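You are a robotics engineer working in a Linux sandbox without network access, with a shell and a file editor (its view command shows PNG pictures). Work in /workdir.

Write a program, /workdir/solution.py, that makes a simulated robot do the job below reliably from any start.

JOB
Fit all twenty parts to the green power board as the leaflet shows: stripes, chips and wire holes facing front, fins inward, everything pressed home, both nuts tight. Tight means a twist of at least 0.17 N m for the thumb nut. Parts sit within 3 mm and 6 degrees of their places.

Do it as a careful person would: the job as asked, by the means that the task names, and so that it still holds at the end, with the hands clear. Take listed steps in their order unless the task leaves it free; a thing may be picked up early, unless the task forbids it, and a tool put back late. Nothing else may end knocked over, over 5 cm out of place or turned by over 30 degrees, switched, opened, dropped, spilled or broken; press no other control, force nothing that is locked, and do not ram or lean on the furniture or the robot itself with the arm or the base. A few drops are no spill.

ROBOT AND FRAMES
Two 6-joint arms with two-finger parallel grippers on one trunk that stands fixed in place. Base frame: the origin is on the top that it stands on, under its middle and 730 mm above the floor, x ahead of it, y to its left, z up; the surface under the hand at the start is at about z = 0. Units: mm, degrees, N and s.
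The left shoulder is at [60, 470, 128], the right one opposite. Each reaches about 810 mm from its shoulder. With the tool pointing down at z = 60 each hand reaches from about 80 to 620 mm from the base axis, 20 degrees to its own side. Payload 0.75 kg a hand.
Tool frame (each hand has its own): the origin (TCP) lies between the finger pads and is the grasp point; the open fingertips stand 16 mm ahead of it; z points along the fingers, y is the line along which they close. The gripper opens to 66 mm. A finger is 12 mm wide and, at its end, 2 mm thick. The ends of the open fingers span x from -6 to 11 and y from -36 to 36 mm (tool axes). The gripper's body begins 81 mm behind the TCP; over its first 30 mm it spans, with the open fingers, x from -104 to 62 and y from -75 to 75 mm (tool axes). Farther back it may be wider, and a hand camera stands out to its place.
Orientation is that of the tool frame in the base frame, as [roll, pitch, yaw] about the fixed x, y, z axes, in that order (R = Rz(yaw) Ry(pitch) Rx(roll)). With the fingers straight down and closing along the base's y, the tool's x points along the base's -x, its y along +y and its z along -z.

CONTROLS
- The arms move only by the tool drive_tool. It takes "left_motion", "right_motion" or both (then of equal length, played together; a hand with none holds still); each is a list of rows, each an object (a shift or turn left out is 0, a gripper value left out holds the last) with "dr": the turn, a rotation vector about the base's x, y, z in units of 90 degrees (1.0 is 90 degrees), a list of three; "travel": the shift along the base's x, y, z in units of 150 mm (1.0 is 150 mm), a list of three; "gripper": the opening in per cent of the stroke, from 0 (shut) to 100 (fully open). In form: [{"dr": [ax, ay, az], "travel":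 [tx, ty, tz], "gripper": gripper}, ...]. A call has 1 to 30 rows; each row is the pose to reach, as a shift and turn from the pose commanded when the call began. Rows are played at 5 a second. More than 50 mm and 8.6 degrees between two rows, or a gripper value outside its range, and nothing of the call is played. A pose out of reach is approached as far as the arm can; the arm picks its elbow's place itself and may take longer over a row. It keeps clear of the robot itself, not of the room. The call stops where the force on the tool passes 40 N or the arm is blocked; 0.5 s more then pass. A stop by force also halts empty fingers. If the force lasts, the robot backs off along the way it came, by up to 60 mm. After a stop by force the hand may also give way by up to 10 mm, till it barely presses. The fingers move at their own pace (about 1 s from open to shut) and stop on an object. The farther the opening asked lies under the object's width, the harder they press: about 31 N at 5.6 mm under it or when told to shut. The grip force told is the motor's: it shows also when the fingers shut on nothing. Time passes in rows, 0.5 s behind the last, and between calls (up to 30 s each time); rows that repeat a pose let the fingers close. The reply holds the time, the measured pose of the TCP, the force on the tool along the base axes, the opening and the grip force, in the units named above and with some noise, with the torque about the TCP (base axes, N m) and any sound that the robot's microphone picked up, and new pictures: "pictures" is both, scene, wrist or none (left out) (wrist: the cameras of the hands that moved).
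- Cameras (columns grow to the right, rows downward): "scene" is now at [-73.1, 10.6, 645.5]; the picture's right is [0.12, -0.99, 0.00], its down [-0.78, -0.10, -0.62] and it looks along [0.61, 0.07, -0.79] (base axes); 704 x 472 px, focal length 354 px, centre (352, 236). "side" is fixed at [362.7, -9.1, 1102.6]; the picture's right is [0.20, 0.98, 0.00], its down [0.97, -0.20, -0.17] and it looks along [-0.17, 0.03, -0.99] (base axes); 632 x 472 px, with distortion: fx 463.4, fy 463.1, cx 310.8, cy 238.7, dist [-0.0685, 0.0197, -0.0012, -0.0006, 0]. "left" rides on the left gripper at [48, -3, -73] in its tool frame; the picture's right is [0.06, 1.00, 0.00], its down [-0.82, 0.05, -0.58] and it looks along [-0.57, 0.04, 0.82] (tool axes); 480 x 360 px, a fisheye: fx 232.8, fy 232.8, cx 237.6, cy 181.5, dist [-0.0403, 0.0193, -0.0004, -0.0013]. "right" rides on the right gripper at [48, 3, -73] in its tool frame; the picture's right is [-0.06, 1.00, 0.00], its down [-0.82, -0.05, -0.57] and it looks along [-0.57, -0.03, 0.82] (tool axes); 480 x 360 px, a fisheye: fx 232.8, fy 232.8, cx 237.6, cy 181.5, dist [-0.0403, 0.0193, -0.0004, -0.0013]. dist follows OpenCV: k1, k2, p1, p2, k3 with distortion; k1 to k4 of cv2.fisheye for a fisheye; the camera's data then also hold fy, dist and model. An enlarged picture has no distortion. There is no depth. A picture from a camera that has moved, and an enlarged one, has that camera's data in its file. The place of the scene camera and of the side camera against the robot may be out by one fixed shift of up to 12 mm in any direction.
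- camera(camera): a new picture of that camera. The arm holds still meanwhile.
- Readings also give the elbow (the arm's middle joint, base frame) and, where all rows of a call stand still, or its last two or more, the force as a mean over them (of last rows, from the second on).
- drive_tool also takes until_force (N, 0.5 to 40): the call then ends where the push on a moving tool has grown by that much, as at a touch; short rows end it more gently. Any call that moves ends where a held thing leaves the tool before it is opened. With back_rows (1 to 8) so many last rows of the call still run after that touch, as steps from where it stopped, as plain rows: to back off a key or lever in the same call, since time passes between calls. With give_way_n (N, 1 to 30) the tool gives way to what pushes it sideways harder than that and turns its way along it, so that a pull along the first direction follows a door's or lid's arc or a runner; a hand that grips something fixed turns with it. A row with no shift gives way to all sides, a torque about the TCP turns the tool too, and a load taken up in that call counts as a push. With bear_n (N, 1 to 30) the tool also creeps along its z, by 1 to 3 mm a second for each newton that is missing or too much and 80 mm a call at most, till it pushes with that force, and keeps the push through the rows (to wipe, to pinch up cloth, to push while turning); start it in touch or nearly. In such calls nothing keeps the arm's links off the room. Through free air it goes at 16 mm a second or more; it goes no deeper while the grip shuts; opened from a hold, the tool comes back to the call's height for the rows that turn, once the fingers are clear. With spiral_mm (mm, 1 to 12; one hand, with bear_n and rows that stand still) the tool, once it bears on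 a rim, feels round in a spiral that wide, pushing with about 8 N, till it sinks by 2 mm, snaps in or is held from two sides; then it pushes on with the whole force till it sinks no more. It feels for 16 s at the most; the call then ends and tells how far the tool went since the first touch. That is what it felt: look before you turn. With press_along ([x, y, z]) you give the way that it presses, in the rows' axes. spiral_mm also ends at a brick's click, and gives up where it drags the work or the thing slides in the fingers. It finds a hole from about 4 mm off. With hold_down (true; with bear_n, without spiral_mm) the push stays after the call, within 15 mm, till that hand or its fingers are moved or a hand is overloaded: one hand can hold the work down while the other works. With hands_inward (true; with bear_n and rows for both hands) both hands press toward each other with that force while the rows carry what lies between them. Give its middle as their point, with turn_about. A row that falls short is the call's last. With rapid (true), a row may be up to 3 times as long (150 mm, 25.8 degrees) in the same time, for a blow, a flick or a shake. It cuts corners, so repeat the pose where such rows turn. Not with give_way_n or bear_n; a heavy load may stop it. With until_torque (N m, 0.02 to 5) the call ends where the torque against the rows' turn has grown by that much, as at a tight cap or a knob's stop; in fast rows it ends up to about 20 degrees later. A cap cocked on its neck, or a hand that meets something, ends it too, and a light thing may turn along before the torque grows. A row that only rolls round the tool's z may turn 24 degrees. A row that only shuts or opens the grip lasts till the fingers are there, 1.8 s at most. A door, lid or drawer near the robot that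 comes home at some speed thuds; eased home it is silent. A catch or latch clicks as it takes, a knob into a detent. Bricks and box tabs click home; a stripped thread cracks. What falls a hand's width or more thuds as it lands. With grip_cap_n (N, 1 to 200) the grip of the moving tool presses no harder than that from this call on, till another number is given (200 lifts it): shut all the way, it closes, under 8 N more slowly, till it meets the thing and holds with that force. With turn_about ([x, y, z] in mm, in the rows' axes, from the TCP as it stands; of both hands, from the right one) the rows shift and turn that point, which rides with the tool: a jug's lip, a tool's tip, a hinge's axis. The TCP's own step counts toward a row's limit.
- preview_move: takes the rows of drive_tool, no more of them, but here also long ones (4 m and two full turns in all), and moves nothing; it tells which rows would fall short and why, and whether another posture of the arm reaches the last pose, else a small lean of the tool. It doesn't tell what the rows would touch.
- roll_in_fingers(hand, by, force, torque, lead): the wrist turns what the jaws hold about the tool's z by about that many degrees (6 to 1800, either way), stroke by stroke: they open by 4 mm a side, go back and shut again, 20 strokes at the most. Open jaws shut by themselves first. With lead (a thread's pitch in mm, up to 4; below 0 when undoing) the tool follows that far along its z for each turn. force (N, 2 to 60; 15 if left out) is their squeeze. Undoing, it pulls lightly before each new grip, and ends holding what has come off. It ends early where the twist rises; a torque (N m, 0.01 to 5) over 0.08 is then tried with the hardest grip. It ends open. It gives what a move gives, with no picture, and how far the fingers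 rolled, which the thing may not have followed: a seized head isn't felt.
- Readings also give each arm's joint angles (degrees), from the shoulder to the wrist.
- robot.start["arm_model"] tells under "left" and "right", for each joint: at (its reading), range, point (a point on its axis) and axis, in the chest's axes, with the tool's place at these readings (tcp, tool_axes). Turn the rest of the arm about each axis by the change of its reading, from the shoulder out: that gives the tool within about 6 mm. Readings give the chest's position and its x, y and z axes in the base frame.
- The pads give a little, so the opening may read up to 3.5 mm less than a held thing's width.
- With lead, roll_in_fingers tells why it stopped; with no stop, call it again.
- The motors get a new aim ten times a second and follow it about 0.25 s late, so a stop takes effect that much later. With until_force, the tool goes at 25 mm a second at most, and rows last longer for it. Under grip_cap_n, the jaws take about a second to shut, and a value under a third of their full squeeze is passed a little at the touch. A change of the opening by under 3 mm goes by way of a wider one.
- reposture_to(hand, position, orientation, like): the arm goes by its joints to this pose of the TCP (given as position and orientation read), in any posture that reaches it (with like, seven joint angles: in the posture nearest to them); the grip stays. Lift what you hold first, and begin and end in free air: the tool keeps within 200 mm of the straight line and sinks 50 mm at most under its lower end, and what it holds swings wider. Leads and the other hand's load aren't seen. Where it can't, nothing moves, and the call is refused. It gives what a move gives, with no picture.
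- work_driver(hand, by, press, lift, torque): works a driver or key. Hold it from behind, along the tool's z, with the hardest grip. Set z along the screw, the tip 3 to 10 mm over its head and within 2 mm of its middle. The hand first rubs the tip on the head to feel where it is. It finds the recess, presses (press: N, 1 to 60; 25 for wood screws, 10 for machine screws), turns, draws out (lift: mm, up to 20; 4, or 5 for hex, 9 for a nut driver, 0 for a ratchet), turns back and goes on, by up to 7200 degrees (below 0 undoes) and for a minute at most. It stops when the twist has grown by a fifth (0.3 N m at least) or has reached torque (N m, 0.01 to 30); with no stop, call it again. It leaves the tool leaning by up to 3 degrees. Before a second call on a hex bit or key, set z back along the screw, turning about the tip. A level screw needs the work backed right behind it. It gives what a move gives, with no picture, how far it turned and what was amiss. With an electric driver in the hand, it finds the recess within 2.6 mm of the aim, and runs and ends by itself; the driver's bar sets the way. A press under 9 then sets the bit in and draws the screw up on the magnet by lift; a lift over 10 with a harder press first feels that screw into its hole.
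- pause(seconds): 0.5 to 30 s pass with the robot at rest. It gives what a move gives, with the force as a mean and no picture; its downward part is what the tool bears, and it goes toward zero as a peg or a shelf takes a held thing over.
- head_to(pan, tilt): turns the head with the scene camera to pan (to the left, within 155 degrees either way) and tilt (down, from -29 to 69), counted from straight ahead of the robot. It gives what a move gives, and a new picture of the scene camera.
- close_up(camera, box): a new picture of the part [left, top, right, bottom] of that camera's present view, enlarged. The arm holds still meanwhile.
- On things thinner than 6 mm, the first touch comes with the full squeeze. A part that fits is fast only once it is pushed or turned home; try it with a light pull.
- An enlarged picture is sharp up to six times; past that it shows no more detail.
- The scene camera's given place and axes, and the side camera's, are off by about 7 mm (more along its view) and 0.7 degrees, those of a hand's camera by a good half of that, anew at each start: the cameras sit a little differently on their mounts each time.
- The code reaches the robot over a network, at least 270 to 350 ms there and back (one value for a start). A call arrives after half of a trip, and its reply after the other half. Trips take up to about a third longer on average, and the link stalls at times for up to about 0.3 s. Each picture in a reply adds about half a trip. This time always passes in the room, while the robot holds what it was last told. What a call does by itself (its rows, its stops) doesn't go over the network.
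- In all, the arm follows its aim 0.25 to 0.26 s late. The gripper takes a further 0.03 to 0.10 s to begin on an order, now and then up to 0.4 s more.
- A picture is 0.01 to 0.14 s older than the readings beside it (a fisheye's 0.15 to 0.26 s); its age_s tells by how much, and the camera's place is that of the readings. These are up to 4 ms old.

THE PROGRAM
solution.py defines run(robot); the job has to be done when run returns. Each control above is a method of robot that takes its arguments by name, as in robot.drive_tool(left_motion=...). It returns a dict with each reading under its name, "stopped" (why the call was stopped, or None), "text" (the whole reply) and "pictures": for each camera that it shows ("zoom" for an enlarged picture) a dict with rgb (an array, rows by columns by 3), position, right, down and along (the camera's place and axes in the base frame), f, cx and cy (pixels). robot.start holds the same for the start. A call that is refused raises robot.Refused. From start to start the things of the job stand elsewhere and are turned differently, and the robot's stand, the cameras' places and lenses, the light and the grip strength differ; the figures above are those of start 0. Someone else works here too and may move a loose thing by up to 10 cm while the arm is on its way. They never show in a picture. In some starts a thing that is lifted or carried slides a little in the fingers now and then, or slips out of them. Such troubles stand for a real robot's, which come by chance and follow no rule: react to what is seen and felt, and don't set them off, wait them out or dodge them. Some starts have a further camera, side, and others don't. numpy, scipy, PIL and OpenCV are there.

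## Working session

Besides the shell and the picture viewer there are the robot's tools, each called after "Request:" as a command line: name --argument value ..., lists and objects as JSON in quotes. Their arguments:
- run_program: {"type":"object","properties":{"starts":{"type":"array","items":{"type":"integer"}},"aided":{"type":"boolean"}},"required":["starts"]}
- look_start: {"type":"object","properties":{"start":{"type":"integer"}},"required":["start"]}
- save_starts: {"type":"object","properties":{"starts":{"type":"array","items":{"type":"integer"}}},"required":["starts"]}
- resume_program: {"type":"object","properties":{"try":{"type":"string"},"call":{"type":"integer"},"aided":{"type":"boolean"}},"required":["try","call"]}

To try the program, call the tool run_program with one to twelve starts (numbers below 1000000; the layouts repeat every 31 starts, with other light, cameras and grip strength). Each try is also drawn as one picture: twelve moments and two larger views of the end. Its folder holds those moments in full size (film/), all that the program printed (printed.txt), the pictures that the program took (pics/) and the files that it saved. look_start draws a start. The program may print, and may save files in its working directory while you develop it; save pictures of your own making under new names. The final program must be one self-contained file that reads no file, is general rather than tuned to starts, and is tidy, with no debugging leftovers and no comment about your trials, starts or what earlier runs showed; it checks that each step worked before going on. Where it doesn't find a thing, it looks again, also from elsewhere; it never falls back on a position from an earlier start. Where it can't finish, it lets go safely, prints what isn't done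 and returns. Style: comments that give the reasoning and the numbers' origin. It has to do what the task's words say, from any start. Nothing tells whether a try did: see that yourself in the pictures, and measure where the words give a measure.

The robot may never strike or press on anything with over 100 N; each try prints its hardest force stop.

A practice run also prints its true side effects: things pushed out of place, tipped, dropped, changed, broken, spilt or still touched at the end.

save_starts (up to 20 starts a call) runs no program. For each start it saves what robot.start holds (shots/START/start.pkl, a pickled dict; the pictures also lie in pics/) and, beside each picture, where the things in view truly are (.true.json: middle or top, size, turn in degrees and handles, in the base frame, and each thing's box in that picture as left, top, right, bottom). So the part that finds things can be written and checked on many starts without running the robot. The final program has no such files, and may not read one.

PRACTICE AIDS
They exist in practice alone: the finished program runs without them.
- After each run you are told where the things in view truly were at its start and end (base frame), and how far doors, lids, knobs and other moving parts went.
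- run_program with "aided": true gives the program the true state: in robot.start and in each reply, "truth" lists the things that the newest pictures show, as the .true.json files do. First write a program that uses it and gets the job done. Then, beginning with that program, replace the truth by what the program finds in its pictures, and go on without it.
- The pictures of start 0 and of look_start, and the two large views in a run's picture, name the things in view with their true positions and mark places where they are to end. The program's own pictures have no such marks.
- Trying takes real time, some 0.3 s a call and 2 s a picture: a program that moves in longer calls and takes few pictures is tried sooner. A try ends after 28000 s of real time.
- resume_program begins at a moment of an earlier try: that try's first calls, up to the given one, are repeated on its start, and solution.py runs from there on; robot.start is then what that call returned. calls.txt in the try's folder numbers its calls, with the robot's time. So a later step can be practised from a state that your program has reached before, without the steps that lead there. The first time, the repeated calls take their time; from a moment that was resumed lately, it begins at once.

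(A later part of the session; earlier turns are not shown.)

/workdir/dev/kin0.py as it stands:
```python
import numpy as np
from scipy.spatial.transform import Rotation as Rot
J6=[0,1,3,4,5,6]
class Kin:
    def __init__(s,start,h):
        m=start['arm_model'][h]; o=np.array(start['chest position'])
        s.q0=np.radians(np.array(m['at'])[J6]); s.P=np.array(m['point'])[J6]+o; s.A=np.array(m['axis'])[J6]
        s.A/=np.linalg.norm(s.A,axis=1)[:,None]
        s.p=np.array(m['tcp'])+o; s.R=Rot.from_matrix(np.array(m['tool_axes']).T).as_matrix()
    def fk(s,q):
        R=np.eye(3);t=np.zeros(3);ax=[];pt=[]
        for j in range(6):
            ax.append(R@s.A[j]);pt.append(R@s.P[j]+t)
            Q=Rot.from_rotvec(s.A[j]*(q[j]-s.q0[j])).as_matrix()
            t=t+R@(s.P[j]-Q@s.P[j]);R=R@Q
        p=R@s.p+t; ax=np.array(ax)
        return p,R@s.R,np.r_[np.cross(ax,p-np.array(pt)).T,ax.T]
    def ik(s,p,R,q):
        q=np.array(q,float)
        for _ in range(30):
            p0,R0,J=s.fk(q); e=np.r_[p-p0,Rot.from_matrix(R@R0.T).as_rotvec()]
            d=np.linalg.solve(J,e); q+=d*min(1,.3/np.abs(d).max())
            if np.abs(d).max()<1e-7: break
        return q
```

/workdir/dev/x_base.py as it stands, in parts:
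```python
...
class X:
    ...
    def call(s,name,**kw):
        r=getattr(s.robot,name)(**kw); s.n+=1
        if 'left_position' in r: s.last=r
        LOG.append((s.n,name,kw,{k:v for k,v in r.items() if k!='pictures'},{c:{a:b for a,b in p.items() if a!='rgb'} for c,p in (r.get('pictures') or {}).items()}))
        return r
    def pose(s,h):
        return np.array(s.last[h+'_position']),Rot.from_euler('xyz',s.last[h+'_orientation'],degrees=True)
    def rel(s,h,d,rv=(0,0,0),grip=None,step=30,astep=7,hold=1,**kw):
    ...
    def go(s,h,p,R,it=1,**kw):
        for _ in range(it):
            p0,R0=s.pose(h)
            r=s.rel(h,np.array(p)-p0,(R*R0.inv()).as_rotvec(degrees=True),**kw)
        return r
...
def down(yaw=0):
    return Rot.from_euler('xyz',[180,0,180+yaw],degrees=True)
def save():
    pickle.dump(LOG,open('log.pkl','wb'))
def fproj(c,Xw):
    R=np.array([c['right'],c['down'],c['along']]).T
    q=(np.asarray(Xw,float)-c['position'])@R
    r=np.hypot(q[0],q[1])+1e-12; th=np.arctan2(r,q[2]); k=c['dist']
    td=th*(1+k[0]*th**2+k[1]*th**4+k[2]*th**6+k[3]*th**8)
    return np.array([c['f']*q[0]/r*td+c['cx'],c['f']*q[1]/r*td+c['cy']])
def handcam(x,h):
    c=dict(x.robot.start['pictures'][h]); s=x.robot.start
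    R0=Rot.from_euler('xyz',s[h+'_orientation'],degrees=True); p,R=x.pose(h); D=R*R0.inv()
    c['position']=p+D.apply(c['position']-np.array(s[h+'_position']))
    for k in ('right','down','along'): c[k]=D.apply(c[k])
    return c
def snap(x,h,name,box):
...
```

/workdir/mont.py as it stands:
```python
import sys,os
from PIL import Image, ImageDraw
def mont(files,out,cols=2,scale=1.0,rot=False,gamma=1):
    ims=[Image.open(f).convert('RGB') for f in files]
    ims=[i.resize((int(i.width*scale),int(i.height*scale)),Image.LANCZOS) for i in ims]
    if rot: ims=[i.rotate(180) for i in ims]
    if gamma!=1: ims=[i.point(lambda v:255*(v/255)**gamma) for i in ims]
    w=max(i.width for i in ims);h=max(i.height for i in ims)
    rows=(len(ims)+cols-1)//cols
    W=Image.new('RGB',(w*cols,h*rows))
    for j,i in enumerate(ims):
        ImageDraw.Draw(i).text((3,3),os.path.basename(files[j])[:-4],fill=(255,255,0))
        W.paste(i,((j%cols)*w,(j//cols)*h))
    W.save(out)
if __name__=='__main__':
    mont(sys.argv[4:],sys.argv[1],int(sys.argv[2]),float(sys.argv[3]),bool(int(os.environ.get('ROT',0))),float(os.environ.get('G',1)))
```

Request:
run_program --starts '[1,2,3,5,7,10]' --aided true

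```text
start 1: the program ran to its end; ended at 188 s after 55 calls; force stops 0; side effects: none; picture: runs/007_start1/film.png
truly, at the start (base frame, mm): transistor heat sink middle [331.0, 484.0, 32.0], turned -89.0 degrees; transistor heat sink middle [333.0, 353.0, 32.0], turned -89.0 degrees; cooling fan middle [402.0, 349.0, 39.0], turned 1.0 degrees; clamp bar middle [401.0, 470.0, 19.0], turned -89.0 degrees; film capacitor middle [270.0, 513.0, 24.0], turned -89.0 degrees; film capacitor middle [271.0, 444.0, 24.0], turned -89.0 degrees; large transformer middle [451.0, -199.0, 33.0], turned -79.0 degrees; small transformer middle [397.0, -332.0, 24.0], turned -79.0 degrees; ring choke middle [467.0, -285.0, 31.0], turned 11.0 degrees; relay middle [332.0, -341.0, 22.0], turned -79.0 degrees; thumb nut middle [272.0, 379.0, 22.0], turned -89.0 degrees; thumb nut middle [273.0, 319.0, 22.0], turned -89.0 degrees; striped capacitor middle [209.0, 513.0, 34.0], turned -89.0 degrees; striped capacitor middle [210.0, 449.0, 34.0], turned 1.0 degrees; striped capacitor middle [211.0, 385.0, 34.0], turned 91.0 degrees; striped capacitor middle [212.0, 322.0, 34.0], turned -89.0 degrees
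truly, at the end (base frame, mm): transistor heat sink middle [331.0, 484.0, 32.0], turned -89.0 degrees; transistor heat sink middle [333.0, 353.0, 32.0], turned -89.0 degrees; cooling fan middle [402.0, 349.0, 39.0], turned 1.0 degrees; clamp bar middle [401.0, 470.0, 19.0], turned -89.0 degrees; film capacitor middle [270.0, 513.0, 24.0], turned -89.0 degrees; film capacitor middle [271.0, 444.0, 24.0], turned -89.0 degrees; large transformer middle [451.0, -199.0, 33.0], turned -79.0 degrees; small transformer middle [397.0, -332.0, 24.0], turned -79.0 degrees; ring choke middle [467.0, -285.0, 31.0], turned 11.0 degrees; relay middle [332.0, -341.0, 22.0], turned -79.0 degrees; thumb nut middle [272.0, 379.0, 22.0], turned -89.0 degrees; thumb nut middle [273.0, 319.0, 22.0], turned -89.0 degrees; striped capacitor middle [209.0, 513.0, 34.0], turned -89.0 degrees; striped capacitor middle [210.0, 449.0, 34.0], turned 1.0 degrees; striped capacitor middle [211.0, 385.0, 34.0], turned 91.0 degrees; striped capacitor middle [212.0, 322.0, 34.0], turned -89.0 degrees
none l qmean [ 0.14  0.04  0.62 -0.38 -0.39  0.26] qsd [0.18 0.35 0.29 0.16 0.18 0.18] psd [1.25 1.14 1.84 0.16 0.2  0.15]
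none r qmean [ 0.3   0.88  0.   -0.64  0.23  0.46] qsd [0.19 0.67 0.34 0.19 0.19 0.23] psd [1.17 0.97 4.02 0.48 0.35 0.22]
A l qmean [ 0.1   0.65  0.54 -0.33 -0.14  0.13] qsd [0.07 0.13 0.13 0.08 0.13 0.08] psd [0.35 0.57 1.18 0.1  0.1  0.06]
A r qmean [ 0.4   0.83  0.2  -0.8   0.1   0.54] qsd [0.07 0.16 0.19 0.08 0.19 0.06] psd [0.48 0.73 1.03 0.19 0.13 0.05]
B l qmean [ 0.15  0.66  0.56 -0.37 -0.25  0.19] qsd [0.07 0.34 0.15 0.09 0.1  0.12] psd [0.37 0.65 2.24 0.24 0.21 0.08]
B r qmean [ 0.34  0.79  0.33 -0.76  0.08  0.53] qsd [0.05 0.3  0.21 0.08 0.12 0.1 ] psd [0.73 0.56 2.12 0.2  0.24 0.07]
C l qmean [ 0.15  0.66  0.49 -0.4  -0.33  0.19] qsd [0.1  0.12 0.2  0.1  0.16 0.11] psd [0.64 0.49 1.41 0.12 0.16 0.13]
C r qmean [ 0.31  0.81  0.15 -0.82  0.08  0.42] qsd [0.13 0.12 0.18 0.11 0.18 0.08] psd [0.71 0.65 1.13 0.17 0.14 0.16]
D l qmean [ 0.1   0.83  0.63 -0.3  -0.28  0.13] qsd [0.11 0.17 0.22 0.11 0.12 0.11] psd [0.65 0.97 1.26 0.12 0.14 0.1 ]
D r qmean [ 0.34  0.92  0.11 -0.81  0.2   0.47] qsd [0.1  0.13 0.29 0.09 0.18 0.11] psd [0.81 1.02 1.33 0.11 0.12 0.07]
E l qmean [ 0.16  0.6   0.61 -0.36 -0.29  0.23] qsd [0.08 0.14 0.19 0.09 0.14 0.07] psd [0.3  0.72 1.76 0.12 0.22 0.08]
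E r qmean [ 0.3   0.73  0.19 -0.76  0.15  0.5 ] qsd [0.06 0.22 0.13 0.08 0.1  0.08] psd [0.4  0.48 1.59 0.25 0.15 0.06]
real 121.14423561096191 1798019093.6231225

start 2: the program ran to its end; ended at 187 s after 55 calls; force stops 0; side effects: none; picture: runs/007_start2/film.png
truly, at the start (base frame, mm): transistor heat sink middle [342.0, 416.0, 32.0], turned -95.0 degrees; transistor heat sink middle [330.0, 286.0, 32.0], turned -95.0 degrees; cooling fan middle [399.0, 274.0, 39.0], turned -5.0 degrees; clamp bar middle [409.0, 395.0, 19.0], turned -95.0 degrees; film capacitor middle [284.0, 451.0, 24.0], turned -95.0 degrees; film capacitor middle [278.0, 382.0, 24.0], turned -95.0 degrees; large transformer middle [332.0, -285.0, 33.0], turned -100.0 degrees; small transformer middle [233.0, -390.0, 24.0], turned -100.0 degrees; ring choke middle [316.0, -372.0, 31.0], turned -10.0 degrees; relay middle [169.0, -375.0, 22.0], turned -100.0 degrees; thumb nut middle [272.0, 318.0, 22.0], turned -95.0 degrees; thumb nut middle [267.0, 258.0, 22.0], turned -95.0 degrees; striped capacitor middle [223.0, 457.0, 34.0], turned -95.0 degrees; striped capacitor middle [218.0, 393.0, 34.0], turned -5.0 degrees; striped capacitor middle [212.0, 330.0, 34.0], turned 85.0 degrees; striped capacitor middle [206.0, 267.0, 34.0], turned -95.0 degrees
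truly, at the end (base frame, mm): transistor heat sink middle [342.0, 416.0, 32.0], turned -95.0 degrees; transistor heat sink middle [330.0, 286.0, 32.0], turned -95.0 degrees; cooling fan middle [399.0, 274.0, 39.0], turned -5.0 degrees; clamp bar middle [409.0, 395.0, 19.0], turned -95.0 degrees; film capacitor middle [284.0, 451.0, 24.0], turned -95.0 degrees; film capacitor middle [278.0, 382.0, 24.0], turned -95.0 degrees; large transformer middle [332.0, -285.0, 33.0], turned -100.0 degrees; small transformer middle [233.0, -390.0, 24.0], turned -100.0 degrees; ring choke middle [316.0, -372.0, 31.0], turned -10.0 degrees; relay middle [169.0, -375.0, 22.0], turned -100.0 degrees; thumb nut middle [272.0, 318.0, 22.0], turned -95.0 degrees; thumb nut middle [267.0, 258.0, 22.0], turned -95.0 degrees; striped capacitor middle [223.0, 457.0, 34.0], turned -95.0 degrees; striped capacitor middle [218.0, 393.0, 34.0], turned -5.0 degrees; striped capacitor middle [212.0, 330.0, 34.0], turned 85.0 degrees; striped capacitor middle [206.0, 267.0, 34.0], turned -95.0 degrees
none l qmean [ 0.07 -0.28  0.86 -0.12 -0.4   0.1 ] qsd [0.15 0.32 0.37 0.16 0.24 0.15] psd [1.18 1.01 2.07 0.25 0.14 0.26]
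none r qmean [ 0.33  0.63  0.16 -0.66  0.04  0.47] qsd [0.14 0.61 0.45 0.13 0.41 0.22] psd [0.9  0.62 3.02 0.45 0.38 0.17]
A l qmean [ 0.22  0.38  0.94 -0.15 -0.44  0.23] qsd [0.06 0.13 0.08 0.09 0.11 0.12] psd [0.35 0.48 1.05 0.11 0.13 0.09]
A r qmean [ 0.33  0.86  0.18 -0.76  0.11  0.49] qsd [0.07 0.16 0.2  0.06 0.15 0.08] psd [0.55 0.57 1.01 0.17 0.12 0.06]
B l qmean [ 0.15  0.45  0.87 -0.11 -0.4   0.23] qsd [0.03 0.3  0.09 0.09 0.12 0.04] psd [0.37 0.28 1.93 0.23 0.2  0.06]
B r qmean [ 0.32  0.72  0.24 -0.76  0.08  0.47] qsd [0.05 0.37 0.16 0.09 0.1  0.07] psd [0.42 0.62 2.73 0.34 0.19 0.07]
C l qmean [ 0.12  0.26  0.94 -0.19 -0.47  0.19] qsd [0.08 0.14 0.14 0.15 0.12 0.18] psd [0.53 0.58 1.02 0.07 0.18 0.13]
C r qmean [ 0.38  0.68  0.32 -0.76 -0.03  0.48] qsd [0.07 0.13 0.11 0.07 0.09 0.12] psd [0.51 0.45 1.27 0.12 0.14 0.09]
D l qmean [ 0.14  0.41  0.96 -0.1  -0.48  0.21] qsd [0.06 0.12 0.14 0.08 0.13 0.11] psd [0.56 0.52 0.92 0.09 0.07 0.08]
D r qmean [ 0.33  0.95  0.34 -0.79 -0.01  0.56] qsd [0.08 0.13 0.14 0.09 0.1  0.12] psd [0.51 0.42 0.91 0.13 0.09 0.05]
E l qmean [ 0.17  0.24  1.03 -0.11 -0.56  0.24] qsd [0.03 0.19 0.09 0.1  0.08 0.06] psd [0.46 0.28 1.25 0.17 0.12 0.06]
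E r qmean [ 0.34  0.79  0.14 -0.73  0.09  0.59] qsd [0.04 0.26 0.2  0.07 0.14 0.07] psd [0.38 0.58 2.28 0.22 0.17 0.07]
real 122.14433670043945 1798019078.197604

start 3: the program ran to its end; ended at 184 s after 55 calls; force stops 0; side effects: none; picture: runs/007_start3/film.png
truly, at the start (base frame, mm): transistor heat sink middle [362.0, 493.0, 32.0], turned -90.0 degrees; transistor heat sink middle [361.0, 362.0, 32.0], turned -90.0 degrees; cooling fan middle [430.0, 356.0, 39.0], turned 0.0 degrees; clamp bar middle [431.0, 477.0, 19.0], turned -90.0 degrees; film capacitor middle [301.0, 522.0, 24.0], turned -90.0 degrees; film capacitor middle [301.0, 453.0, 24.0], turned -90.0 degrees; large transformer middle [459.0, -242.0, 33.0], turned -101.0 degrees; small transformer middle [359.0, -345.0, 24.0], turned -101.0 degrees; ring choke middle [442.0, -328.0, 31.0], turned -11.0 degrees; relay middle [295.0, -328.0, 22.0], turned -101.0 degrees; thumb nut middle [301.0, 388.0, 22.0], turned -90.0 degrees; thumb nut middle [300.0, 328.0, 22.0], turned -90.0 degrees; striped capacitor middle [240.0, 523.0, 34.0], turned -90.0 degrees; striped capacitor middle [240.0, 460.0, 34.0], turned 0.0 degrees; striped capacitor middle [239.0, 396.0, 34.0], turned 90.0 degrees; striped capacitor middle [239.0, 332.0, 34.0], turned -90.0 degrees
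truly, at the end (base frame, mm): transistor heat sink middle [362.0, 493.0, 32.0], turned -90.0 degrees; transistor heat sink middle [361.0, 362.0, 32.0], turned -90.0 degrees; cooling fan middle [430.0, 356.0, 39.0], turned 0.0 degrees; clamp bar middle [431.0, 477.0, 19.0], turned -90.0 degrees; film capacitor middle [301.0, 522.0, 24.0], turned -90.0 degrees; film capacitor middle [301.0, 453.0, 24.0], turned -90.0 degrees; large transformer middle [459.0, -242.0, 33.0], turned -101.0 degrees; small transformer middle [359.0, -345.0, 24.0], turned -101.0 degrees; ring choke middle [442.0, -328.0, 31.0], turned -11.0 degrees; relay middle [295.0, -328.0, 22.0], turned -101.0 degrees; thumb nut middle [301.0, 388.0, 22.0], turned -90.0 degrees; thumb nut middle [300.0, 328.0, 22.0], turned -90.0 degrees; striped capacitor middle [240.0, 523.0, 34.0], turned -90.0 degrees; striped capacitor middle [240.0, 460.0, 34.0], turned 0.0 degrees; striped capacitor middle [239.0, 396.0, 34.0], turned 90.0 degrees; striped capacitor middle [239.0, 332.0, 34.0], turned -90.0 degrees
none l qmean [ 0.09 -0.22  0.64 -0.16 -0.32  0.26] qsd [0.13 0.33 0.36 0.23 0.3  0.18] psd [1.03 1.03 1.73 0.25 0.18 0.19]
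none r qmean [ 0.48  0.67  0.19 -0.75  0.16  0.62] qsd [0.11 0.59 0.43 0.2  0.36 0.13] psd [1.   0.91 3.32 0.39 0.35 0.17]
A l qmean [ 0.11  0.55  0.69 -0.2  -0.32  0.2 ] qsd [0.06 0.14 0.1  0.06 0.08 0.09] psd [0.46 0.45 0.69 0.08 0.1  0.05]
A r qmean [ 0.37  0.88  0.24 -0.79  0.14  0.61] qsd [0.04 0.16 0.08 0.12 0.09 0.1 ] psd [0.49 0.33 1.15 0.21 0.11 0.06]
B l qmean [ 0.12  0.49  0.69 -0.16 -0.4   0.2 ] qsd [0.04 0.37 0.09 0.09 0.1  0.07] psd [0.5  0.49 2.27 0.23 0.21 0.07]
B r qmean [ 0.37  0.76  0.28 -0.76  0.05  0.59] qsd [0.03 0.37 0.09 0.1  0.1  0.09] psd [0.4  0.44 2.68 0.26 0.17 0.09]
C l qmean [ 0.09  0.38  0.74 -0.23 -0.47  0.07] qsd [0.03 0.13 0.14 0.09 0.1  0.1 ] psd [0.54 0.49 0.98 0.13 0.08 0.11]
C r qmean [ 0.39  0.71  0.23 -0.84  0.12  0.59] qsd [0.04 0.11 0.14 0.1  0.11 0.13] psd [0.53 0.41 1.19 0.19 0.14 0.15]
D l qmean [ 0.12  0.58  0.73 -0.26 -0.44  0.18] qsd [0.05 0.06 0.08 0.03 0.08 0.11] psd [0.23 0.37 0.32 0.06 0.06 0.1 ]
D r qmean [ 0.38  0.9   0.3  -0.86  0.06  0.63] qsd [0.04 0.07 0.05 0.1  0.11 0.13] psd [0.34 0.27 0.46 0.13 0.09 0.11]
E l qmean [ 0.13  0.42  0.75 -0.25 -0.39  0.17] qsd [0.03 0.19 0.08 0.07 0.06 0.04] psd [0.3  0.27 1.17 0.13 0.14 0.06]
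E r qmean [ 0.39  0.78  0.19 -0.74  0.11  0.6 ] qsd [0.04 0.24 0.08 0.12 0.13 0.09] psd [0.31 0.35 1.5  0.28 0.13 0.1 ]
real 118.98834705352783 1798019094.5200303

start 5: the program ran to its end; ended at 183 s after 55 calls; force stops 0; side effects: none; picture: runs/007_start5/film.png
truly, at the start (base frame, mm): transistor heat sink middle [346.0, 451.0, 32.0], turned -96.0 degrees; transistor heat sink middle [333.0, 320.0, 32.0], turned -96.0 degrees; cooling fan middle [401.0, 308.0, 39.0], turned -6.0 degrees; clamp bar middle [413.0, 428.0, 19.0], turned -96.0 degrees; film capacitor middle [289.0, 485.0, 24.0], turned -96.0 degrees; film capacitor middle [282.0, 417.0, 24.0], turned -96.0 degrees; large transformer middle [470.0, -242.0, 33.0], turned -94.0 degrees; small transformer middle [383.0, -356.0, 24.0], turned -94.0 degrees; ring choke middle [463.0, -330.0, 31.0], turned -4.0 degrees; relay middle [317.0, -348.0, 22.0], turned -94.0 degrees; thumb nut middle [275.0, 353.0, 22.0], turned -96.0 degrees; thumb nut middle [269.0, 293.0, 22.0], turned -96.0 degrees; striped capacitor middle [228.0, 492.0, 34.0], turned -96.0 degrees; striped capacitor middle [221.0, 429.0, 34.0], turned -6.0 degrees; striped capacitor middle [215.0, 366.0, 34.0], turned 84.0 degrees; striped capacitor middle [209.0, 302.0, 34.0], turned -96.0 degrees
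truly, at the end (base frame, mm): transistor heat sink middle [346.0, 451.0, 32.0], turned -96.0 degrees; transistor heat sink middle [333.0, 320.0, 32.0], turned -96.0 degrees; cooling fan middle [401.0, 308.0, 39.0], turned -6.0 degrees; clamp bar middle [413.0, 428.0, 19.0], turned -96.0 degrees; film capacitor middle [289.0, 485.0, 24.0], turned -96.0 degrees; film capacitor middle [282.0, 417.0, 24.0], turned -96.0 degrees; large transformer middle [470.0, -242.0, 33.0], turned -94.0 degrees; small transformer middle [383.0, -356.0, 24.0], turned -94.0 degrees; ring choke middle [463.0, -330.0, 31.0], turned -4.0 degrees; relay middle [317.0, -348.0, 22.0], turned -94.0 degrees; thumb nut middle [275.0, 353.0, 22.0], turned -96.0 degrees; thumb nut middle [269.0, 293.0, 22.0], turned -96.0 degrees; striped capacitor middle [228.0, 492.0, 34.0], turned -96.0 degrees; striped capacitor middle [221.0, 429.0, 34.0], turned -6.0 degrees; striped capacitor middle [215.0, 366.0, 34.0], turned 84.0 degrees; striped capacitor middle [209.0, 302.0, 34.0], turned -96.0 degrees
none l qmean [ 0.16  0.15  0.42 -0.36 -0.14  0.32] qsd [0.14 0.3  0.31 0.22 0.11 0.15] psd [1.12 0.89 1.69 0.22 0.28 0.21]
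none r qmean [ 0.37  0.76  0.14 -0.73  0.16  0.4 ] qsd [0.13 0.67 0.41 0.16 0.26 0.25] psd [1.01 0.99 4.1  0.44 0.35 0.2 ]
A l qmean [ 0.23  0.71  0.4  -0.5  -0.16  0.4 ] qsd [0.05 0.14 0.12 0.05 0.12 0.12] psd [0.47 0.33 1.18 0.16 0.14 0.1 ]
A r qmean [ 0.33  0.83  0.29 -0.81  0.06  0.45] qsd [0.09 0.11 0.1  0.09 0.07 0.14] psd [0.62 0.39 0.89 0.11 0.15 0.07]
B l qmean [ 0.25  0.72  0.45 -0.54 -0.19  0.38] qsd [0.06 0.3  0.1  0.05 0.1  0.08] psd [0.52 0.3  2.11 0.2  0.18 0.05]
B r qmean [ 0.34  0.81  0.19 -0.88  0.15  0.52] qsd [0.04 0.43 0.1  0.1  0.1  0.06] psd [0.44 0.53 2.92 0.34 0.22 0.06]
C l qmean [ 0.29  0.57  0.51 -0.58 -0.21  0.28] qsd [0.08 0.15 0.17 0.09 0.14 0.15] psd [0.58 0.85 1.29 0.23 0.15 0.11]
C r qmean [ 0.33  0.71  0.33 -0.87 -0.    0.49] qsd [0.07 0.17 0.09 0.08 0.13 0.17] psd [0.62 0.36 1.37 0.19 0.14 0.14]
D l qmean [ 0.17  0.75  0.54 -0.46 -0.21  0.31] qsd [0.07 0.11 0.23 0.1  0.17 0.06] psd [0.64 0.59 1.49 0.14 0.1  0.08]
D r qmean [ 0.35  0.92  0.21 -0.83  0.08  0.55] qsd [0.05 0.12 0.16 0.07 0.17 0.1 ] psd [0.45 0.6  0.95 0.14 0.09 0.09]
E l qmean [ 0.22  0.53  0.56 -0.55 -0.19  0.3 ] qsd [0.08 0.21 0.14 0.06 0.11 0.09] psd [0.45 0.46 1.34 0.13 0.14 0.09]
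E r qmean [ 0.34  0.81  0.12 -0.76  0.14  0.51] qsd [0.08 0.25 0.09 0.1  0.08 0.08] psd [0.53 0.52 1.88 0.21 0.22 0.12]
real 113.86719250679016 1798019077.6513903

start 7: the program ran to its end; ended at 186 s after 55 calls; force stops 0; side effects: none; picture: runs/007_start7/film.png
truly, at the start (base frame, mm): transistor heat sink middle [333.0, 425.0, 32.0], turned -92.0 degrees; transistor heat sink middle [328.0, 294.0, 32.0], turned -92.0 degrees; cooling fan middle [397.0, 286.0, 39.0], turned -2.0 degrees; clamp bar middle [401.0, 407.0, 19.0], turned -92.0 degrees; film capacitor middle [273.0, 456.0, 24.0], turned -92.0 degrees; film capacitor middle [271.0, 387.0, 24.0], turned -92.0 degrees; large transformer middle [374.0, -266.0, 33.0], turned -94.0 degrees; small transformer middle [289.0, -381.0, 24.0], turned -94.0 degrees; ring choke middle [369.0, -353.0, 31.0], turned -4.0 degrees; relay middle [223.0, -373.0, 22.0], turned -94.0 degrees; thumb nut middle [268.0, 323.0, 22.0], turned -92.0 degrees; thumb nut middle [266.0, 263.0, 22.0], turned -92.0 degrees; striped capacitor middle [212.0, 459.0, 34.0], turned -92.0 degrees; striped capacitor middle [210.0, 396.0, 34.0], turned -2.0 degrees; striped capacitor middle [207.0, 332.0, 34.0], turned 88.0 degrees; striped capacitor middle [205.0, 269.0, 34.0], turned -92.0 degrees
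truly, at the end (base frame, mm): transistor heat sink middle [333.0, 425.0, 32.0], turned -92.0 degrees; transistor heat sink middle [328.0, 294.0, 32.0], turned -92.0 degrees; cooling fan middle [397.0, 286.0, 39.0], turned -2.0 degrees; clamp bar middle [401.0, 407.0, 19.0], turned -92.0 degrees; film capacitor middle [273.0, 456.0, 24.0], turned -92.0 degrees; film capacitor middle [271.0, 387.0, 24.0], turned -92.0 degrees; large transformer middle [374.0, -266.0, 33.0], turned -94.0 degrees; small transformer middle [289.0, -381.0, 24.0], turned -94.0 degrees; ring choke middle [369.0, -353.0, 31.0], turned -4.0 degrees; relay middle [223.0, -373.0, 22.0], turned -94.0 degrees; thumb nut middle [268.0, 323.0, 22.0], turned -92.0 degrees; thumb nut middle [266.0, 263.0, 22.0], turned -92.0 degrees; striped capacitor middle [212.0, 459.0, 34.0], turned -92.0 degrees; striped capacitor middle [210.0, 396.0, 34.0], turned -2.0 degrees; striped capacitor middle [207.0, 332.0, 34.0], turned 88.0 degrees; striped capacitor middle [205.0, 269.0, 34.0], turned -92.0 degrees
none l qmean [ 0.07 -0.31  0.87 -0.21 -0.33  0.18] qsd [0.13 0.31 0.34 0.17 0.26 0.1 ] psd [1.3  1.27 1.9  0.25 0.17 0.19]
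none r qmean [ 0.35  0.72  0.13 -0.76  0.09  0.43] qsd [0.12 0.74 0.49 0.15 0.28 0.21] psd [1.21 0.89 3.64 0.4  0.35 0.19]
A l qmean [ 0.1   0.36  0.89 -0.15 -0.43  0.07] qsd [0.06 0.17 0.08 0.03 0.11 0.12] psd [0.25 0.41 1.01 0.11 0.11 0.09]
A r qmean [ 0.33  0.86  0.23 -0.76  0.05  0.45] qsd [0.09 0.11 0.09 0.08 0.19 0.1 ] psd [0.33 0.63 1.06 0.11 0.12 0.04]
B l qmean [ 0.09  0.34  0.91 -0.22 -0.44  0.06] qsd [0.07 0.32 0.09 0.11 0.08 0.07] psd [0.48 0.5  2.31 0.33 0.22 0.07]
B r qmean [ 0.3   0.81  0.17 -0.77  0.11  0.46] qsd [0.05 0.41 0.18 0.06 0.12 0.07] psd [0.43 0.67 2.37 0.27 0.22 0.04]
C l qmean [ 0.09  0.26  1.01 -0.29 -0.59 -0.01] qsd [0.07 0.16 0.15 0.07 0.2  0.1 ] psd [0.35 0.6  1.09 0.16 0.11 0.12]
C r qmean [ 0.36  0.72  0.19 -0.85  0.1   0.4 ] qsd [0.09 0.17 0.16 0.12 0.17 0.11] psd [0.65 0.52 1.53 0.13 0.17 0.1 ]
D l qmean [ 0.11  0.36  0.91 -0.19 -0.4   0.06] qsd [0.08 0.12 0.21 0.07 0.13 0.11] psd [0.55 0.76 1.13 0.11 0.08 0.06]
D r qmean [ 0.29  0.93  0.26 -0.73  0.02  0.45] qsd [0.09 0.08 0.23 0.08 0.16 0.11] psd [0.8  0.61 0.66 0.1  0.08 0.1 ]
E l qmean [ 0.09  0.27  1.04 -0.15 -0.5   0.09] qsd [0.03 0.19 0.11 0.07 0.11 0.06] psd [0.35 0.3  1.23 0.13 0.15 0.08]
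E r qmean [ 0.37  0.85  0.16 -0.82  0.19  0.49] qsd [0.06 0.27 0.05 0.07 0.12 0.08] psd [0.49 0.38 1.9  0.25 0.19 0.07]
real 118.97977256774902 1798019077.967992

start 10: the program ran to its end; ended at 184 s after 55 calls; force stops 0; side effects: none; picture: runs/007_start10/film.png
truly, at the start (base frame, mm): transistor heat sink middle [407.0, 474.0, 32.0], turned -94.0 degrees; transistor heat sink middle [397.0, 343.0, 32.0], turned -94.0 degrees; cooling fan middle [466.0, 333.0, 39.0], turned -4.0 degrees; clamp bar middle [475.0, 454.0, 19.0], turned -94.0 degrees; film capacitor middle [348.0, 507.0, 24.0], turned -94.0 degrees; film capacitor middle [343.0, 438.0, 24.0], turned -94.0 degrees; large transformer middle [319.0, -227.0, 33.0], turned -99.0 degrees; small transformer middle [223.0, -334.0, 24.0], turned -99.0 degrees; ring choke middle [305.0, -314.0, 31.0], turned -9.0 degrees; relay middle [159.0, -321.0, 22.0], turned -99.0 degrees; thumb nut middle [339.0, 374.0, 22.0], turned -94.0 degrees; thumb nut middle [335.0, 314.0, 22.0], turned -94.0 degrees; striped capacitor middle [287.0, 512.0, 34.0], turned -94.0 degrees; striped capacitor middle [283.0, 449.0, 34.0], turned -4.0 degrees; striped capacitor middle [278.0, 385.0, 34.0], turned 86.0 degrees; striped capacitor middle [274.0, 322.0, 34.0], turned -94.0 degrees
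truly, at the end (base frame, mm): transistor heat sink middle [407.0, 474.0, 32.0], turned -94.0 degrees; transistor heat sink middle [397.0, 343.0, 32.0], turned -94.0 degrees; cooling fan middle [466.0, 333.0, 39.0], turned -4.0 degrees; clamp bar middle [475.0, 454.0, 19.0], turned -94.0 degrees; film capacitor middle [348.0, 507.0, 24.0], turned -94.0 degrees; film capacitor middle [343.0, 438.0, 24.0], turned -94.0 degrees; large transformer middle [319.0, -227.0, 33.0], turned -99.0 degrees; small transformer middle [223.0, -334.0, 24.0], turned -99.0 degrees; ring choke middle [305.0, -314.0, 31.0], turned -9.0 degrees; relay middle [159.0, -321.0, 22.0], turned -99.0 degrees; thumb nut middle [339.0, 374.0, 22.0], turned -94.0 degrees; thumb nut middle [335.0, 314.0, 22.0], turned -94.0 degrees; striped capacitor middle [287.0, 512.0, 34.0], turned -94.0 degrees; striped capacitor middle [283.0, 449.0, 34.0], turned -4.0 degrees; striped capacitor middle [278.0, 385.0, 34.0], turned 86.0 degrees; striped capacitor middle [274.0, 322.0, 34.0], turned -94.0 degrees
none l qmean [ 0.16  0.45  0.12 -0.55 -0.03  0.31] qsd [0.15 0.4  0.38 0.15 0.22 0.1 ] psd [1.22 1.3  2.21 0.26 0.19 0.2 ]
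none r qmean [ 0.39  0.48  0.37 -0.73  0.01  0.41] qsd [0.15 0.66 0.51 0.15 0.26 0.26] psd [1.29 1.08 3.26 0.37 0.32 0.16]
A l qmean [ 0.2   0.84  0.31 -0.64 -0.05  0.29] qsd [0.09 0.1  0.13 0.09 0.08 0.08] psd [0.6  0.51 0.69 0.11 0.08 0.06]
A r qmean [ 0.4   0.77  0.28 -0.9   0.11  0.54] qsd [0.08 0.17 0.24 0.09 0.16 0.14] psd [0.81 0.92 1.37 0.21 0.14 0.06]
B l qmean [ 0.25  0.74  0.24 -0.59 -0.03  0.33] qsd [0.07 0.23 0.12 0.11 0.12 0.08] psd [0.64 0.65 1.36 0.23 0.17 0.07]
B r qmean [ 0.4   0.76  0.29 -0.83 -0.03  0.47] qsd [0.06 0.41 0.18 0.09 0.11 0.1 ] psd [0.52 0.68 2.78 0.31 0.22 0.09]
C l qmean [ 0.18  0.71  0.33 -0.57 -0.02  0.19] qsd [0.1  0.16 0.2  0.06 0.1  0.16] psd [0.92 0.38 1.1  0.19 0.12 0.11]
C r qmean [ 0.36  0.74  0.29 -0.86  0.03  0.51] qsd [0.04 0.15 0.11 0.1  0.08 0.1 ] psd [0.53 0.47 1.38 0.17 0.19 0.1 ]
D l qmean [ 0.26  0.73  0.47 -0.6  -0.13  0.29] qsd [0.16 0.09 0.25 0.08 0.13 0.21] psd [0.97 1.12 0.92 0.16 0.09 0.09]
D r qmean [ 0.34  0.94  0.4  -0.96 -0.08  0.51] qsd [0.09 0.12 0.26 0.1  0.18 0.12] psd [0.89 0.76 0.73 0.13 0.08 0.06]
E l qmean [ 0.25  0.7   0.36 -0.57 -0.01  0.32] qsd [0.04 0.14 0.17 0.08 0.09 0.11] psd [0.47 0.69 1.42 0.17 0.15 0.1 ]
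E r qmean [ 0.48  0.8   0.21 -0.86  0.1   0.63] qsd [0.06 0.33 0.15 0.1  0.17 0.09] psd [0.52 0.73 2.44 0.29 0.23 0.08]
real 117.263423204422 1798019079.2728798
```

```bash
cd /workdir; cat dev/x_base.py dev/kin0.py > solution.py; cat >> solution.py <<'EOF'
D=np.radians([.2,.7,.5,.35,.45,.35])
def fingers(robot):
    x=X(robot); h='left'
    x.call('head_to',pan=8,tilt=52)
    x.go('right',[330,-400,200],down())
    x.go(h,[200,150,150],down(),it=2)
    def scene(name,c,w):
        s=x.call('camera',camera='scene')['pictures']['scene']; q=(np.array(c)-s['position'])@np.array([s['right'],s['down'],s['along']]).T
        u=s['f']*q[:2]/q[2]+[s['cx'],s['cy']]; snap(x,'scene',name,[u[0]-w,u[1]-w*.67,u[0]+w,u[1]+w*.67])
    for g in (100,60,30,0):
        x.rel(h,[0,0,0],grip=g,hold=6)
        snap(x,h,f'fin{g}',[130,70,350,290]); snap(x,h,f'finw{g}',[60,20,420,340])
    x.rel(h,[0,0,0],grip=50,hold=6)
    for psi in (0,-45,-90,-180):
        x.go(h,[200,150,150],down(psi),it=2); x.call('head_to',pan=25,tilt=55); scene(f'sfin{psi}',[200,150,185],80)
    x.rel(h,[0,0,0],grip=100,hold=6)
    x.go(h,[250,150,150],down(-90)); x.go(h,[250,150,150],down(0))
    B=np.array([329,22.5,22])
    def look(h,name,p,z,psi,w,tilt=0):
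        c=B+p; x.go(h,[c[0]-8,c[1],z],down(psi)*Rot.from_euler('y',-tilt,degrees=True),it=2)
        cam=handcam(x,h); u=fproj(cam,c-[15,0,0]); snap(x,h,f'{name}_{psi}_{tilt}',[u[0]-w,u[1]-w,u[0]+w,u[1]+w])
    for psi,tilt in ((0,0),(0,25),(-90,0),(-90,25)):
        look(h,'guide',[50,122,8],115,psi,85,tilt); look(h,'post',[50,60,25],125,psi,100,tilt)
    x.go(h,[300,380,200],down(0))
    h='right'
    for psi,tilt in ((0,0),(0,25),(90,0),(90,25)):
        look(h,'clips',[-79,-85,5],80,psi,110,tilt); look(h,'slots',[-30,-95,5],80,psi,110,tilt)
    x.go(h,[330,-400,200],down()); x.call('head_to',pan=4,tilt=57)
    scene('sb_all',B,95)
    for i,p in enumerate(([50,70,15],[45,-70,0],[-50,70,0],[-50,-70,0])): scene(f'sb{i}',B+p,58)
    save()
def sides(robot):
    x=X(robot); rng=np.random.default_rng(1); S=robot.start
    K={h:Kin(S,h) for h in('left','right')}
    C={h:(x.pose(h)[0],x.pose(h)[1].as_matrix()) for h in K}
    def rows(h,poses):
        p0,R0=C[h]; C[h]=poses[-1]
        return [{'travel':((p-p0)/150).tolist(),'dr':(Rot.from_matrix(R@R0.T).as_rotvec(degrees=True)/90).tolist()} for p,R in poses]
    def line(h,p,R,n):
        p0,R0=C[h]; w=Rot.from_matrix(R@R0.T).as_rotvec()
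        return [(p0+(p-p0)*i/n,Rot.from_rotvec(w*i/n).as_matrix()@R0) for i in range(1,n+1)]
    T={'left':(np.array([330,170,150.]),down(0).as_matrix()),'right':(np.array([340,-130,130.]),down(0).as_matrix())}
    x.call('drive_tool',**{h+'_motion':rows(h,line(h,*T[h],14)) for h in K})
    Q={h:K[h].ik(*T[h],np.radians(np.array(x.last[h+'_joint angles'])[J6])) for h in K}
    def alt(a,rep=1): return [v*(-1)**i for i,v in enumerate(a) for _ in range(rep)]+[0]
    SCH={'S1':[-3,-3,-1,.4,.8,1,1,1,0],'S2':[-3,-3,.2,.4,.6,.8,1,1,1,1,1,0],'S3':[-3,-3,1,1,1,0],'F':alt(np.linspace(3,.8,14)),'G':alt(np.geomspace(3.5,1,20))}
    sg=np.array([1,1,1,1,-1,1])
    for name,sch in SCH.items():
        E={h:[] for h in K};EP={h:[] for h in K}
        for k in range(10):
            mo={};QC={}
            for h in K:
                q=K[h].ik(T[h][0]+rng.uniform(-3,3,3),Rot.from_rotvec(rng.uniform(-.6,.6,3),degrees=True).as_matrix()@T[h][1],Q[h]); QC[h]=q
                mo[h+'_motion']=rows(h,[K[h].fk(q+a*D*sg*([1,1,1,1,1,1] if name[0]=='S' else [1,1.35,-1,1,-1,1]))[:2] for a in list(sch)])
            r=x.call('drive_tool',**mo)
            for h in K:
                p,R=x.pose(h); E[h].append(np.degrees(K[h].ik(p,R.as_matrix(),QC[h])-QC[h])); EP[h].append(np.r_[p-C[h][0],Rot.from_matrix(R.as_matrix()@C[h][1].T).as_rotvec(degrees=True)])
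        for h in K: print(name,h[0],'qsd',np.std(E[h],0).round(2),'psd',np.std(EP[h],0).round(2))
    save()
def run(robot):
    import pickle
    T=robot.start['truth']
    if any(t['name']=='clamp bar' and t['centre'][:2]==[409,395] for t in T): fingers(robot)
    else: sides(robot)
EOF
```

```text
(no output)
```

Request:
run_program --starts '[2,5,10]' --aided true

```text
start 2: the program ran to its end; ended at 146 s after 101 calls; force stops 0; side effects: none; picture: runs/008_start2/film.png
truly, at the start (base frame, mm): transistor heat sink middle [342.0, 416.0, 32.0], turned -95.0 degrees; transistor heat sink middle [330.0, 286.0, 32.0], turned -95.0 degrees; cooling fan middle [399.0, 274.0, 39.0], turned -5.0 degrees; clamp bar middle [409.0, 395.0, 19.0], turned -95.0 degrees; film capacitor middle [284.0, 451.0, 24.0], turned -95.0 degrees; film capacitor middle [278.0, 382.0, 24.0], turned -95.0 degrees; large transformer middle [332.0, -285.0, 33.0], turned -100.0 degrees; small transformer middle [233.0, -390.0, 24.0], turned -100.0 degrees; ring choke middle [316.0, -372.0, 31.0], turned -10.0 degrees; relay middle [169.0, -375.0, 22.0], turned -100.0 degrees; thumb nut middle [272.0, 318.0, 22.0], turned -95.0 degrees; thumb nut middle [267.0, 258.0, 22.0], turned -95.0 degrees; striped capacitor middle [223.0, 457.0, 34.0], turned -95.0 degrees; striped capacitor middle [218.0, 393.0, 34.0], turned -5.0 degrees; striped capacitor middle [212.0, 330.0, 34.0], turned 85.0 degrees; striped capacitor middle [206.0, 267.0, 34.0], turned -95.0 degrees
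truly, at the end (base frame, mm): transistor heat sink middle [342.0, 416.0, 32.0], turned -95.0 degrees; transistor heat sink middle [330.0, 286.0, 32.0], turned -95.0 degrees; cooling fan middle [399.0, 274.0, 39.0], turned -5.0 degrees; clamp bar middle [409.0, 395.0, 19.0], turned -95.0 degrees; film capacitor middle [284.0, 451.0, 24.0], turned -95.0 degrees; film capacitor middle [278.0, 382.0, 24.0], turned -95.0 degrees; large transformer middle [332.0, -285.0, 33.0], turned -100.0 degrees; small transformer middle [233.0, -390.0, 24.0], turned -100.0 degrees; ring choke middle [316.0, -372.0, 31.0], turned -10.0 degrees; relay middle [169.0, -375.0, 22.0], turned -100.0 degrees; thumb nut middle [272.0, 318.0, 22.0], turned -95.0 degrees; thumb nut middle [267.0, 258.0, 22.0], turned -95.0 degrees; striped capacitor middle [223.0, 457.0, 34.0], turned -95.0 degrees; striped capacitor middle [218.0, 393.0, 34.0], turned -5.0 degrees; striped capacitor middle [212.0, 330.0, 34.0], turned 85.0 degrees; striped capacitor middle [206.0, 267.0, 34.0], turned -95.0 degrees

start 5: the program ran to its end; ended at 174 s after 51 calls; force stops 0; side effects: none; picture: runs/008_start5/film.png
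truly, at the start (base frame, mm): transistor heat sink middle [346.0, 451.0, 32.0], turned -96.0 degrees; transistor heat sink middle [333.0, 320.0, 32.0], turned -96.0 degrees; cooling fan middle [401.0, 308.0, 39.0], turned -6.0 degrees; clamp bar middle [413.0, 428.0, 19.0], turned -96.0 degrees; film capacitor middle [289.0, 485.0, 24.0], turned -96.0 degrees; film capacitor middle [282.0, 417.0, 24.0], turned -96.0 degrees; large transformer middle [470.0, -242.0, 33.0], turned -94.0 degrees; small transformer middle [383.0, -356.0, 24.0], turned -94.0 degrees; ring choke middle [463.0, -330.0, 31.0], turned -4.0 degrees; relay middle [317.0, -348.0, 22.0], turned -94.0 degrees; thumb nut middle [275.0, 353.0, 22.0], turned -96.0 degrees; thumb nut middle [269.0, 293.0, 22.0], turned -96.0 degrees; striped capacitor middle [228.0, 492.0, 34.0], turned -96.0 degrees; striped capacitor middle [221.0, 429.0, 34.0], turned -6.0 degrees; striped capacitor middle [215.0, 366.0, 34.0], turned 84.0 degrees; striped capacitor middle [209.0, 302.0, 34.0], turned -96.0 degrees
truly, at the end (base frame, mm): transistor heat sink middle [346.0, 451.0, 32.0], turned -96.0 degrees; transistor heat sink middle [333.0, 320.0, 32.0], turned -96.0 degrees; cooling fan middle [401.0, 308.0, 39.0], turned -6.0 degrees; clamp bar middle [413.0, 428.0, 19.0], turned -96.0 degrees; film capacitor middle [289.0, 485.0, 24.0], turned -96.0 degrees; film capacitor middle [282.0, 417.0, 24.0], turned -96.0 degrees; large transformer middle [470.0, -242.0, 33.0], turned -94.0 degrees; small transformer middle [383.0, -356.0, 24.0], turned -94.0 degrees; ring choke middle [463.0, -330.0, 31.0], turned -4.0 degrees; relay middle [317.0, -348.0, 22.0], turned -94.0 degrees; thumb nut middle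 [275.0, 353.0, 22.0], turned -96.0 degrees; thumb nut middle [269.0, 293.0, 22.0], turned -96.0 degrees; striped capacitor middle [228.0, 492.0, 34.0], turned -96.0 degrees; striped capacitor middle [221.0, 429.0, 34.0], turned -6.0 degrees; striped capacitor middle [215.0, 366.0, 34.0], turned 84.0 degrees; striped capacitor middle [209.0, 302.0, 34.0], turned -96.0 degrees
S1 l qsd [0.04 0.17 0.17 0.08 0.17 0.08] psd [0.43 0.25 0.58 0.14 0.17 0.07]
S1 r qsd [0.07 0.05 0.12 0.09 0.14 0.08] psd [0.48 0.52 0.31 0.11 0.11 0.11]
S2 l qsd [0.06 0.17 0.12 0.11 0.11 0.11] psd [0.73 0.32 1.24 0.12 0.14 0.08]
S2 r qsd [0.06 0.13 0.16 0.08 0.16 0.06] psd [0.59 0.65 0.75 0.14 0.1  0.11]
S3 l qsd [0.08 0.17 0.26 0.08 0.11 0.09] psd [0.87 0.94 0.78 0.07 0.1  0.1 ]
S3 r qsd [0.1  0.12 0.21 0.08 0.1  0.12] psd [0.55 1.06 0.92 0.14 0.12 0.15]
F l qsd [0.08 0.12 0.14 0.06 0.09 0.12] psd [0.58 0.67 1.22 0.18 0.18 0.09]
F r qsd [0.09 0.12 0.1  0.05 0.05 0.09] psd [0.67 0.54 0.51 0.08 0.06 0.06]
G l qsd [0.05 0.16 0.13 0.06 0.06 0.08] psd [0.52 0.46 1.06 0.14 0.11 0.05]
G r qsd [0.09 0.11 0.16 0.09 0.15 0.09] psd [0.6  0.56 0.73 0.1  0.13 0.09]

start 10: the program ran to its end; ended at 174 s after 51 calls; force stops 0; side effects: none; picture: runs/008_start10/film.png
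truly, at the start (base frame, mm): transistor heat sink middle [407.0, 474.0, 32.0], turned -94.0 degrees; transistor heat sink middle [397.0, 343.0, 32.0], turned -94.0 degrees; cooling fan middle [466.0, 333.0, 39.0], turned -4.0 degrees; clamp bar middle [475.0, 454.0, 19.0], turned -94.0 degrees; film capacitor middle [348.0, 507.0, 24.0], turned -94.0 degrees; film capacitor middle [343.0, 438.0, 24.0], turned -94.0 degrees; large transformer middle [319.0, -227.0, 33.0], turned -99.0 degrees; small transformer middle [223.0, -334.0, 24.0], turned -99.0 degrees; ring choke middle [305.0, -314.0, 31.0], turned -9.0 degrees; relay middle [159.0, -321.0, 22.0], turned -99.0 degrees; thumb nut middle [339.0, 374.0, 22.0], turned -94.0 degrees; thumb nut middle [335.0, 314.0, 22.0], turned -94.0 degrees; striped capacitor middle [287.0, 512.0, 34.0], turned -94.0 degrees; striped capacitor middle [283.0, 449.0, 34.0], turned -4.0 degrees; striped capacitor middle [278.0, 385.0, 34.0], turned 86.0 degrees; striped capacitor middle [274.0, 322.0, 34.0], turned -94.0 degrees
truly, at the end (base frame, mm): transistor heat sink middle [407.0, 474.0, 32.0], turned -94.0 degrees; transistor heat sink middle [397.0, 343.0, 32.0], turned -94.0 degrees; cooling fan middle [466.0, 333.0, 39.0], turned -4.0 degrees; clamp bar middle [475.0, 454.0, 19.0], turned -94.0 degrees; film capacitor middle [348.0, 507.0, 24.0], turned -94.0 degrees; film capacitor middle [343.0, 438.0, 24.0], turned -94.0 degrees; large transformer middle [319.0, -227.0, 33.0], turned -99.0 degrees; small transformer middle [223.0, -334.0, 24.0], turned -99.0 degrees; ring choke middle [305.0, -314.0, 31.0], turned -9.0 degrees; relay middle [159.0, -321.0, 22.0], turned -99.0 degrees; thumb nut middle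 [339.0, 374.0, 22.0], turned -94.0 degrees; thumb nut middle [335.0, 314.0, 22.0], turned -94.0 degrees; striped capacitor middle [287.0, 512.0, 34.0], turned -94.0 degrees; striped capacitor middle [283.0, 449.0, 34.0], turned -4.0 degrees; striped capacitor middle [278.0, 385.0, 34.0], turned 86.0 degrees; striped capacitor middle [274.0, 322.0, 34.0], turned -94.0 degrees
S1 l qsd [0.08 0.13 0.15 0.06 0.18 0.18] psd [0.77 0.84 0.8  0.12 0.12 0.14]
S1 r qsd [0.05 0.14 0.13 0.11 0.19 0.1 ] psd [0.59 0.67 0.98 0.16 0.14 0.08]
S2 l qsd [0.09 0.06 0.12 0.11 0.22 0.15] psd [0.67 0.63 0.49 0.16 0.13 0.13]
S2 r qsd [0.07 0.13 0.14 0.1  0.17 0.11] psd [0.48 0.58 0.88 0.13 0.16 0.11]
S3 l qsd [0.18 0.21 0.22 0.06 0.14 0.2 ] psd [1.24 1.17 0.77 0.09 0.08 0.12]
S3 r qsd [0.13 0.22 0.3  0.12 0.16 0.2 ] psd [1.2  1.16 1.08 0.13 0.09 0.11]
F l qsd [0.07 0.14 0.14 0.07 0.1  0.1 ] psd [0.76 0.7  0.61 0.08 0.09 0.07]
F r qsd [0.1  0.15 0.23 0.04 0.13 0.14] psd [0.82 0.87 1.6  0.18 0.13 0.08]
G l qsd [0.08 0.16 0.17 0.05 0.15 0.1 ] psd [0.65 0.76 0.81 0.1  0.1  0.07]
G r qsd [0.09 0.15 0.15 0.09 0.19 0.12] psd [0.81 0.85 1.21 0.26 0.2  0.06]
```

```bash
cd /workdir/runs/008_start2; G=.6 python3 ../../mont.py ../../tmp/a.png 4 1 fin100.png fin60.png fin30.png fin0.png finw100.png finw60.png finw30.png finw0.png; G=.6 python3 ../../mont.py ../../tmp/b.png 2 1 sfin*.png
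```

```text
(no output)
```

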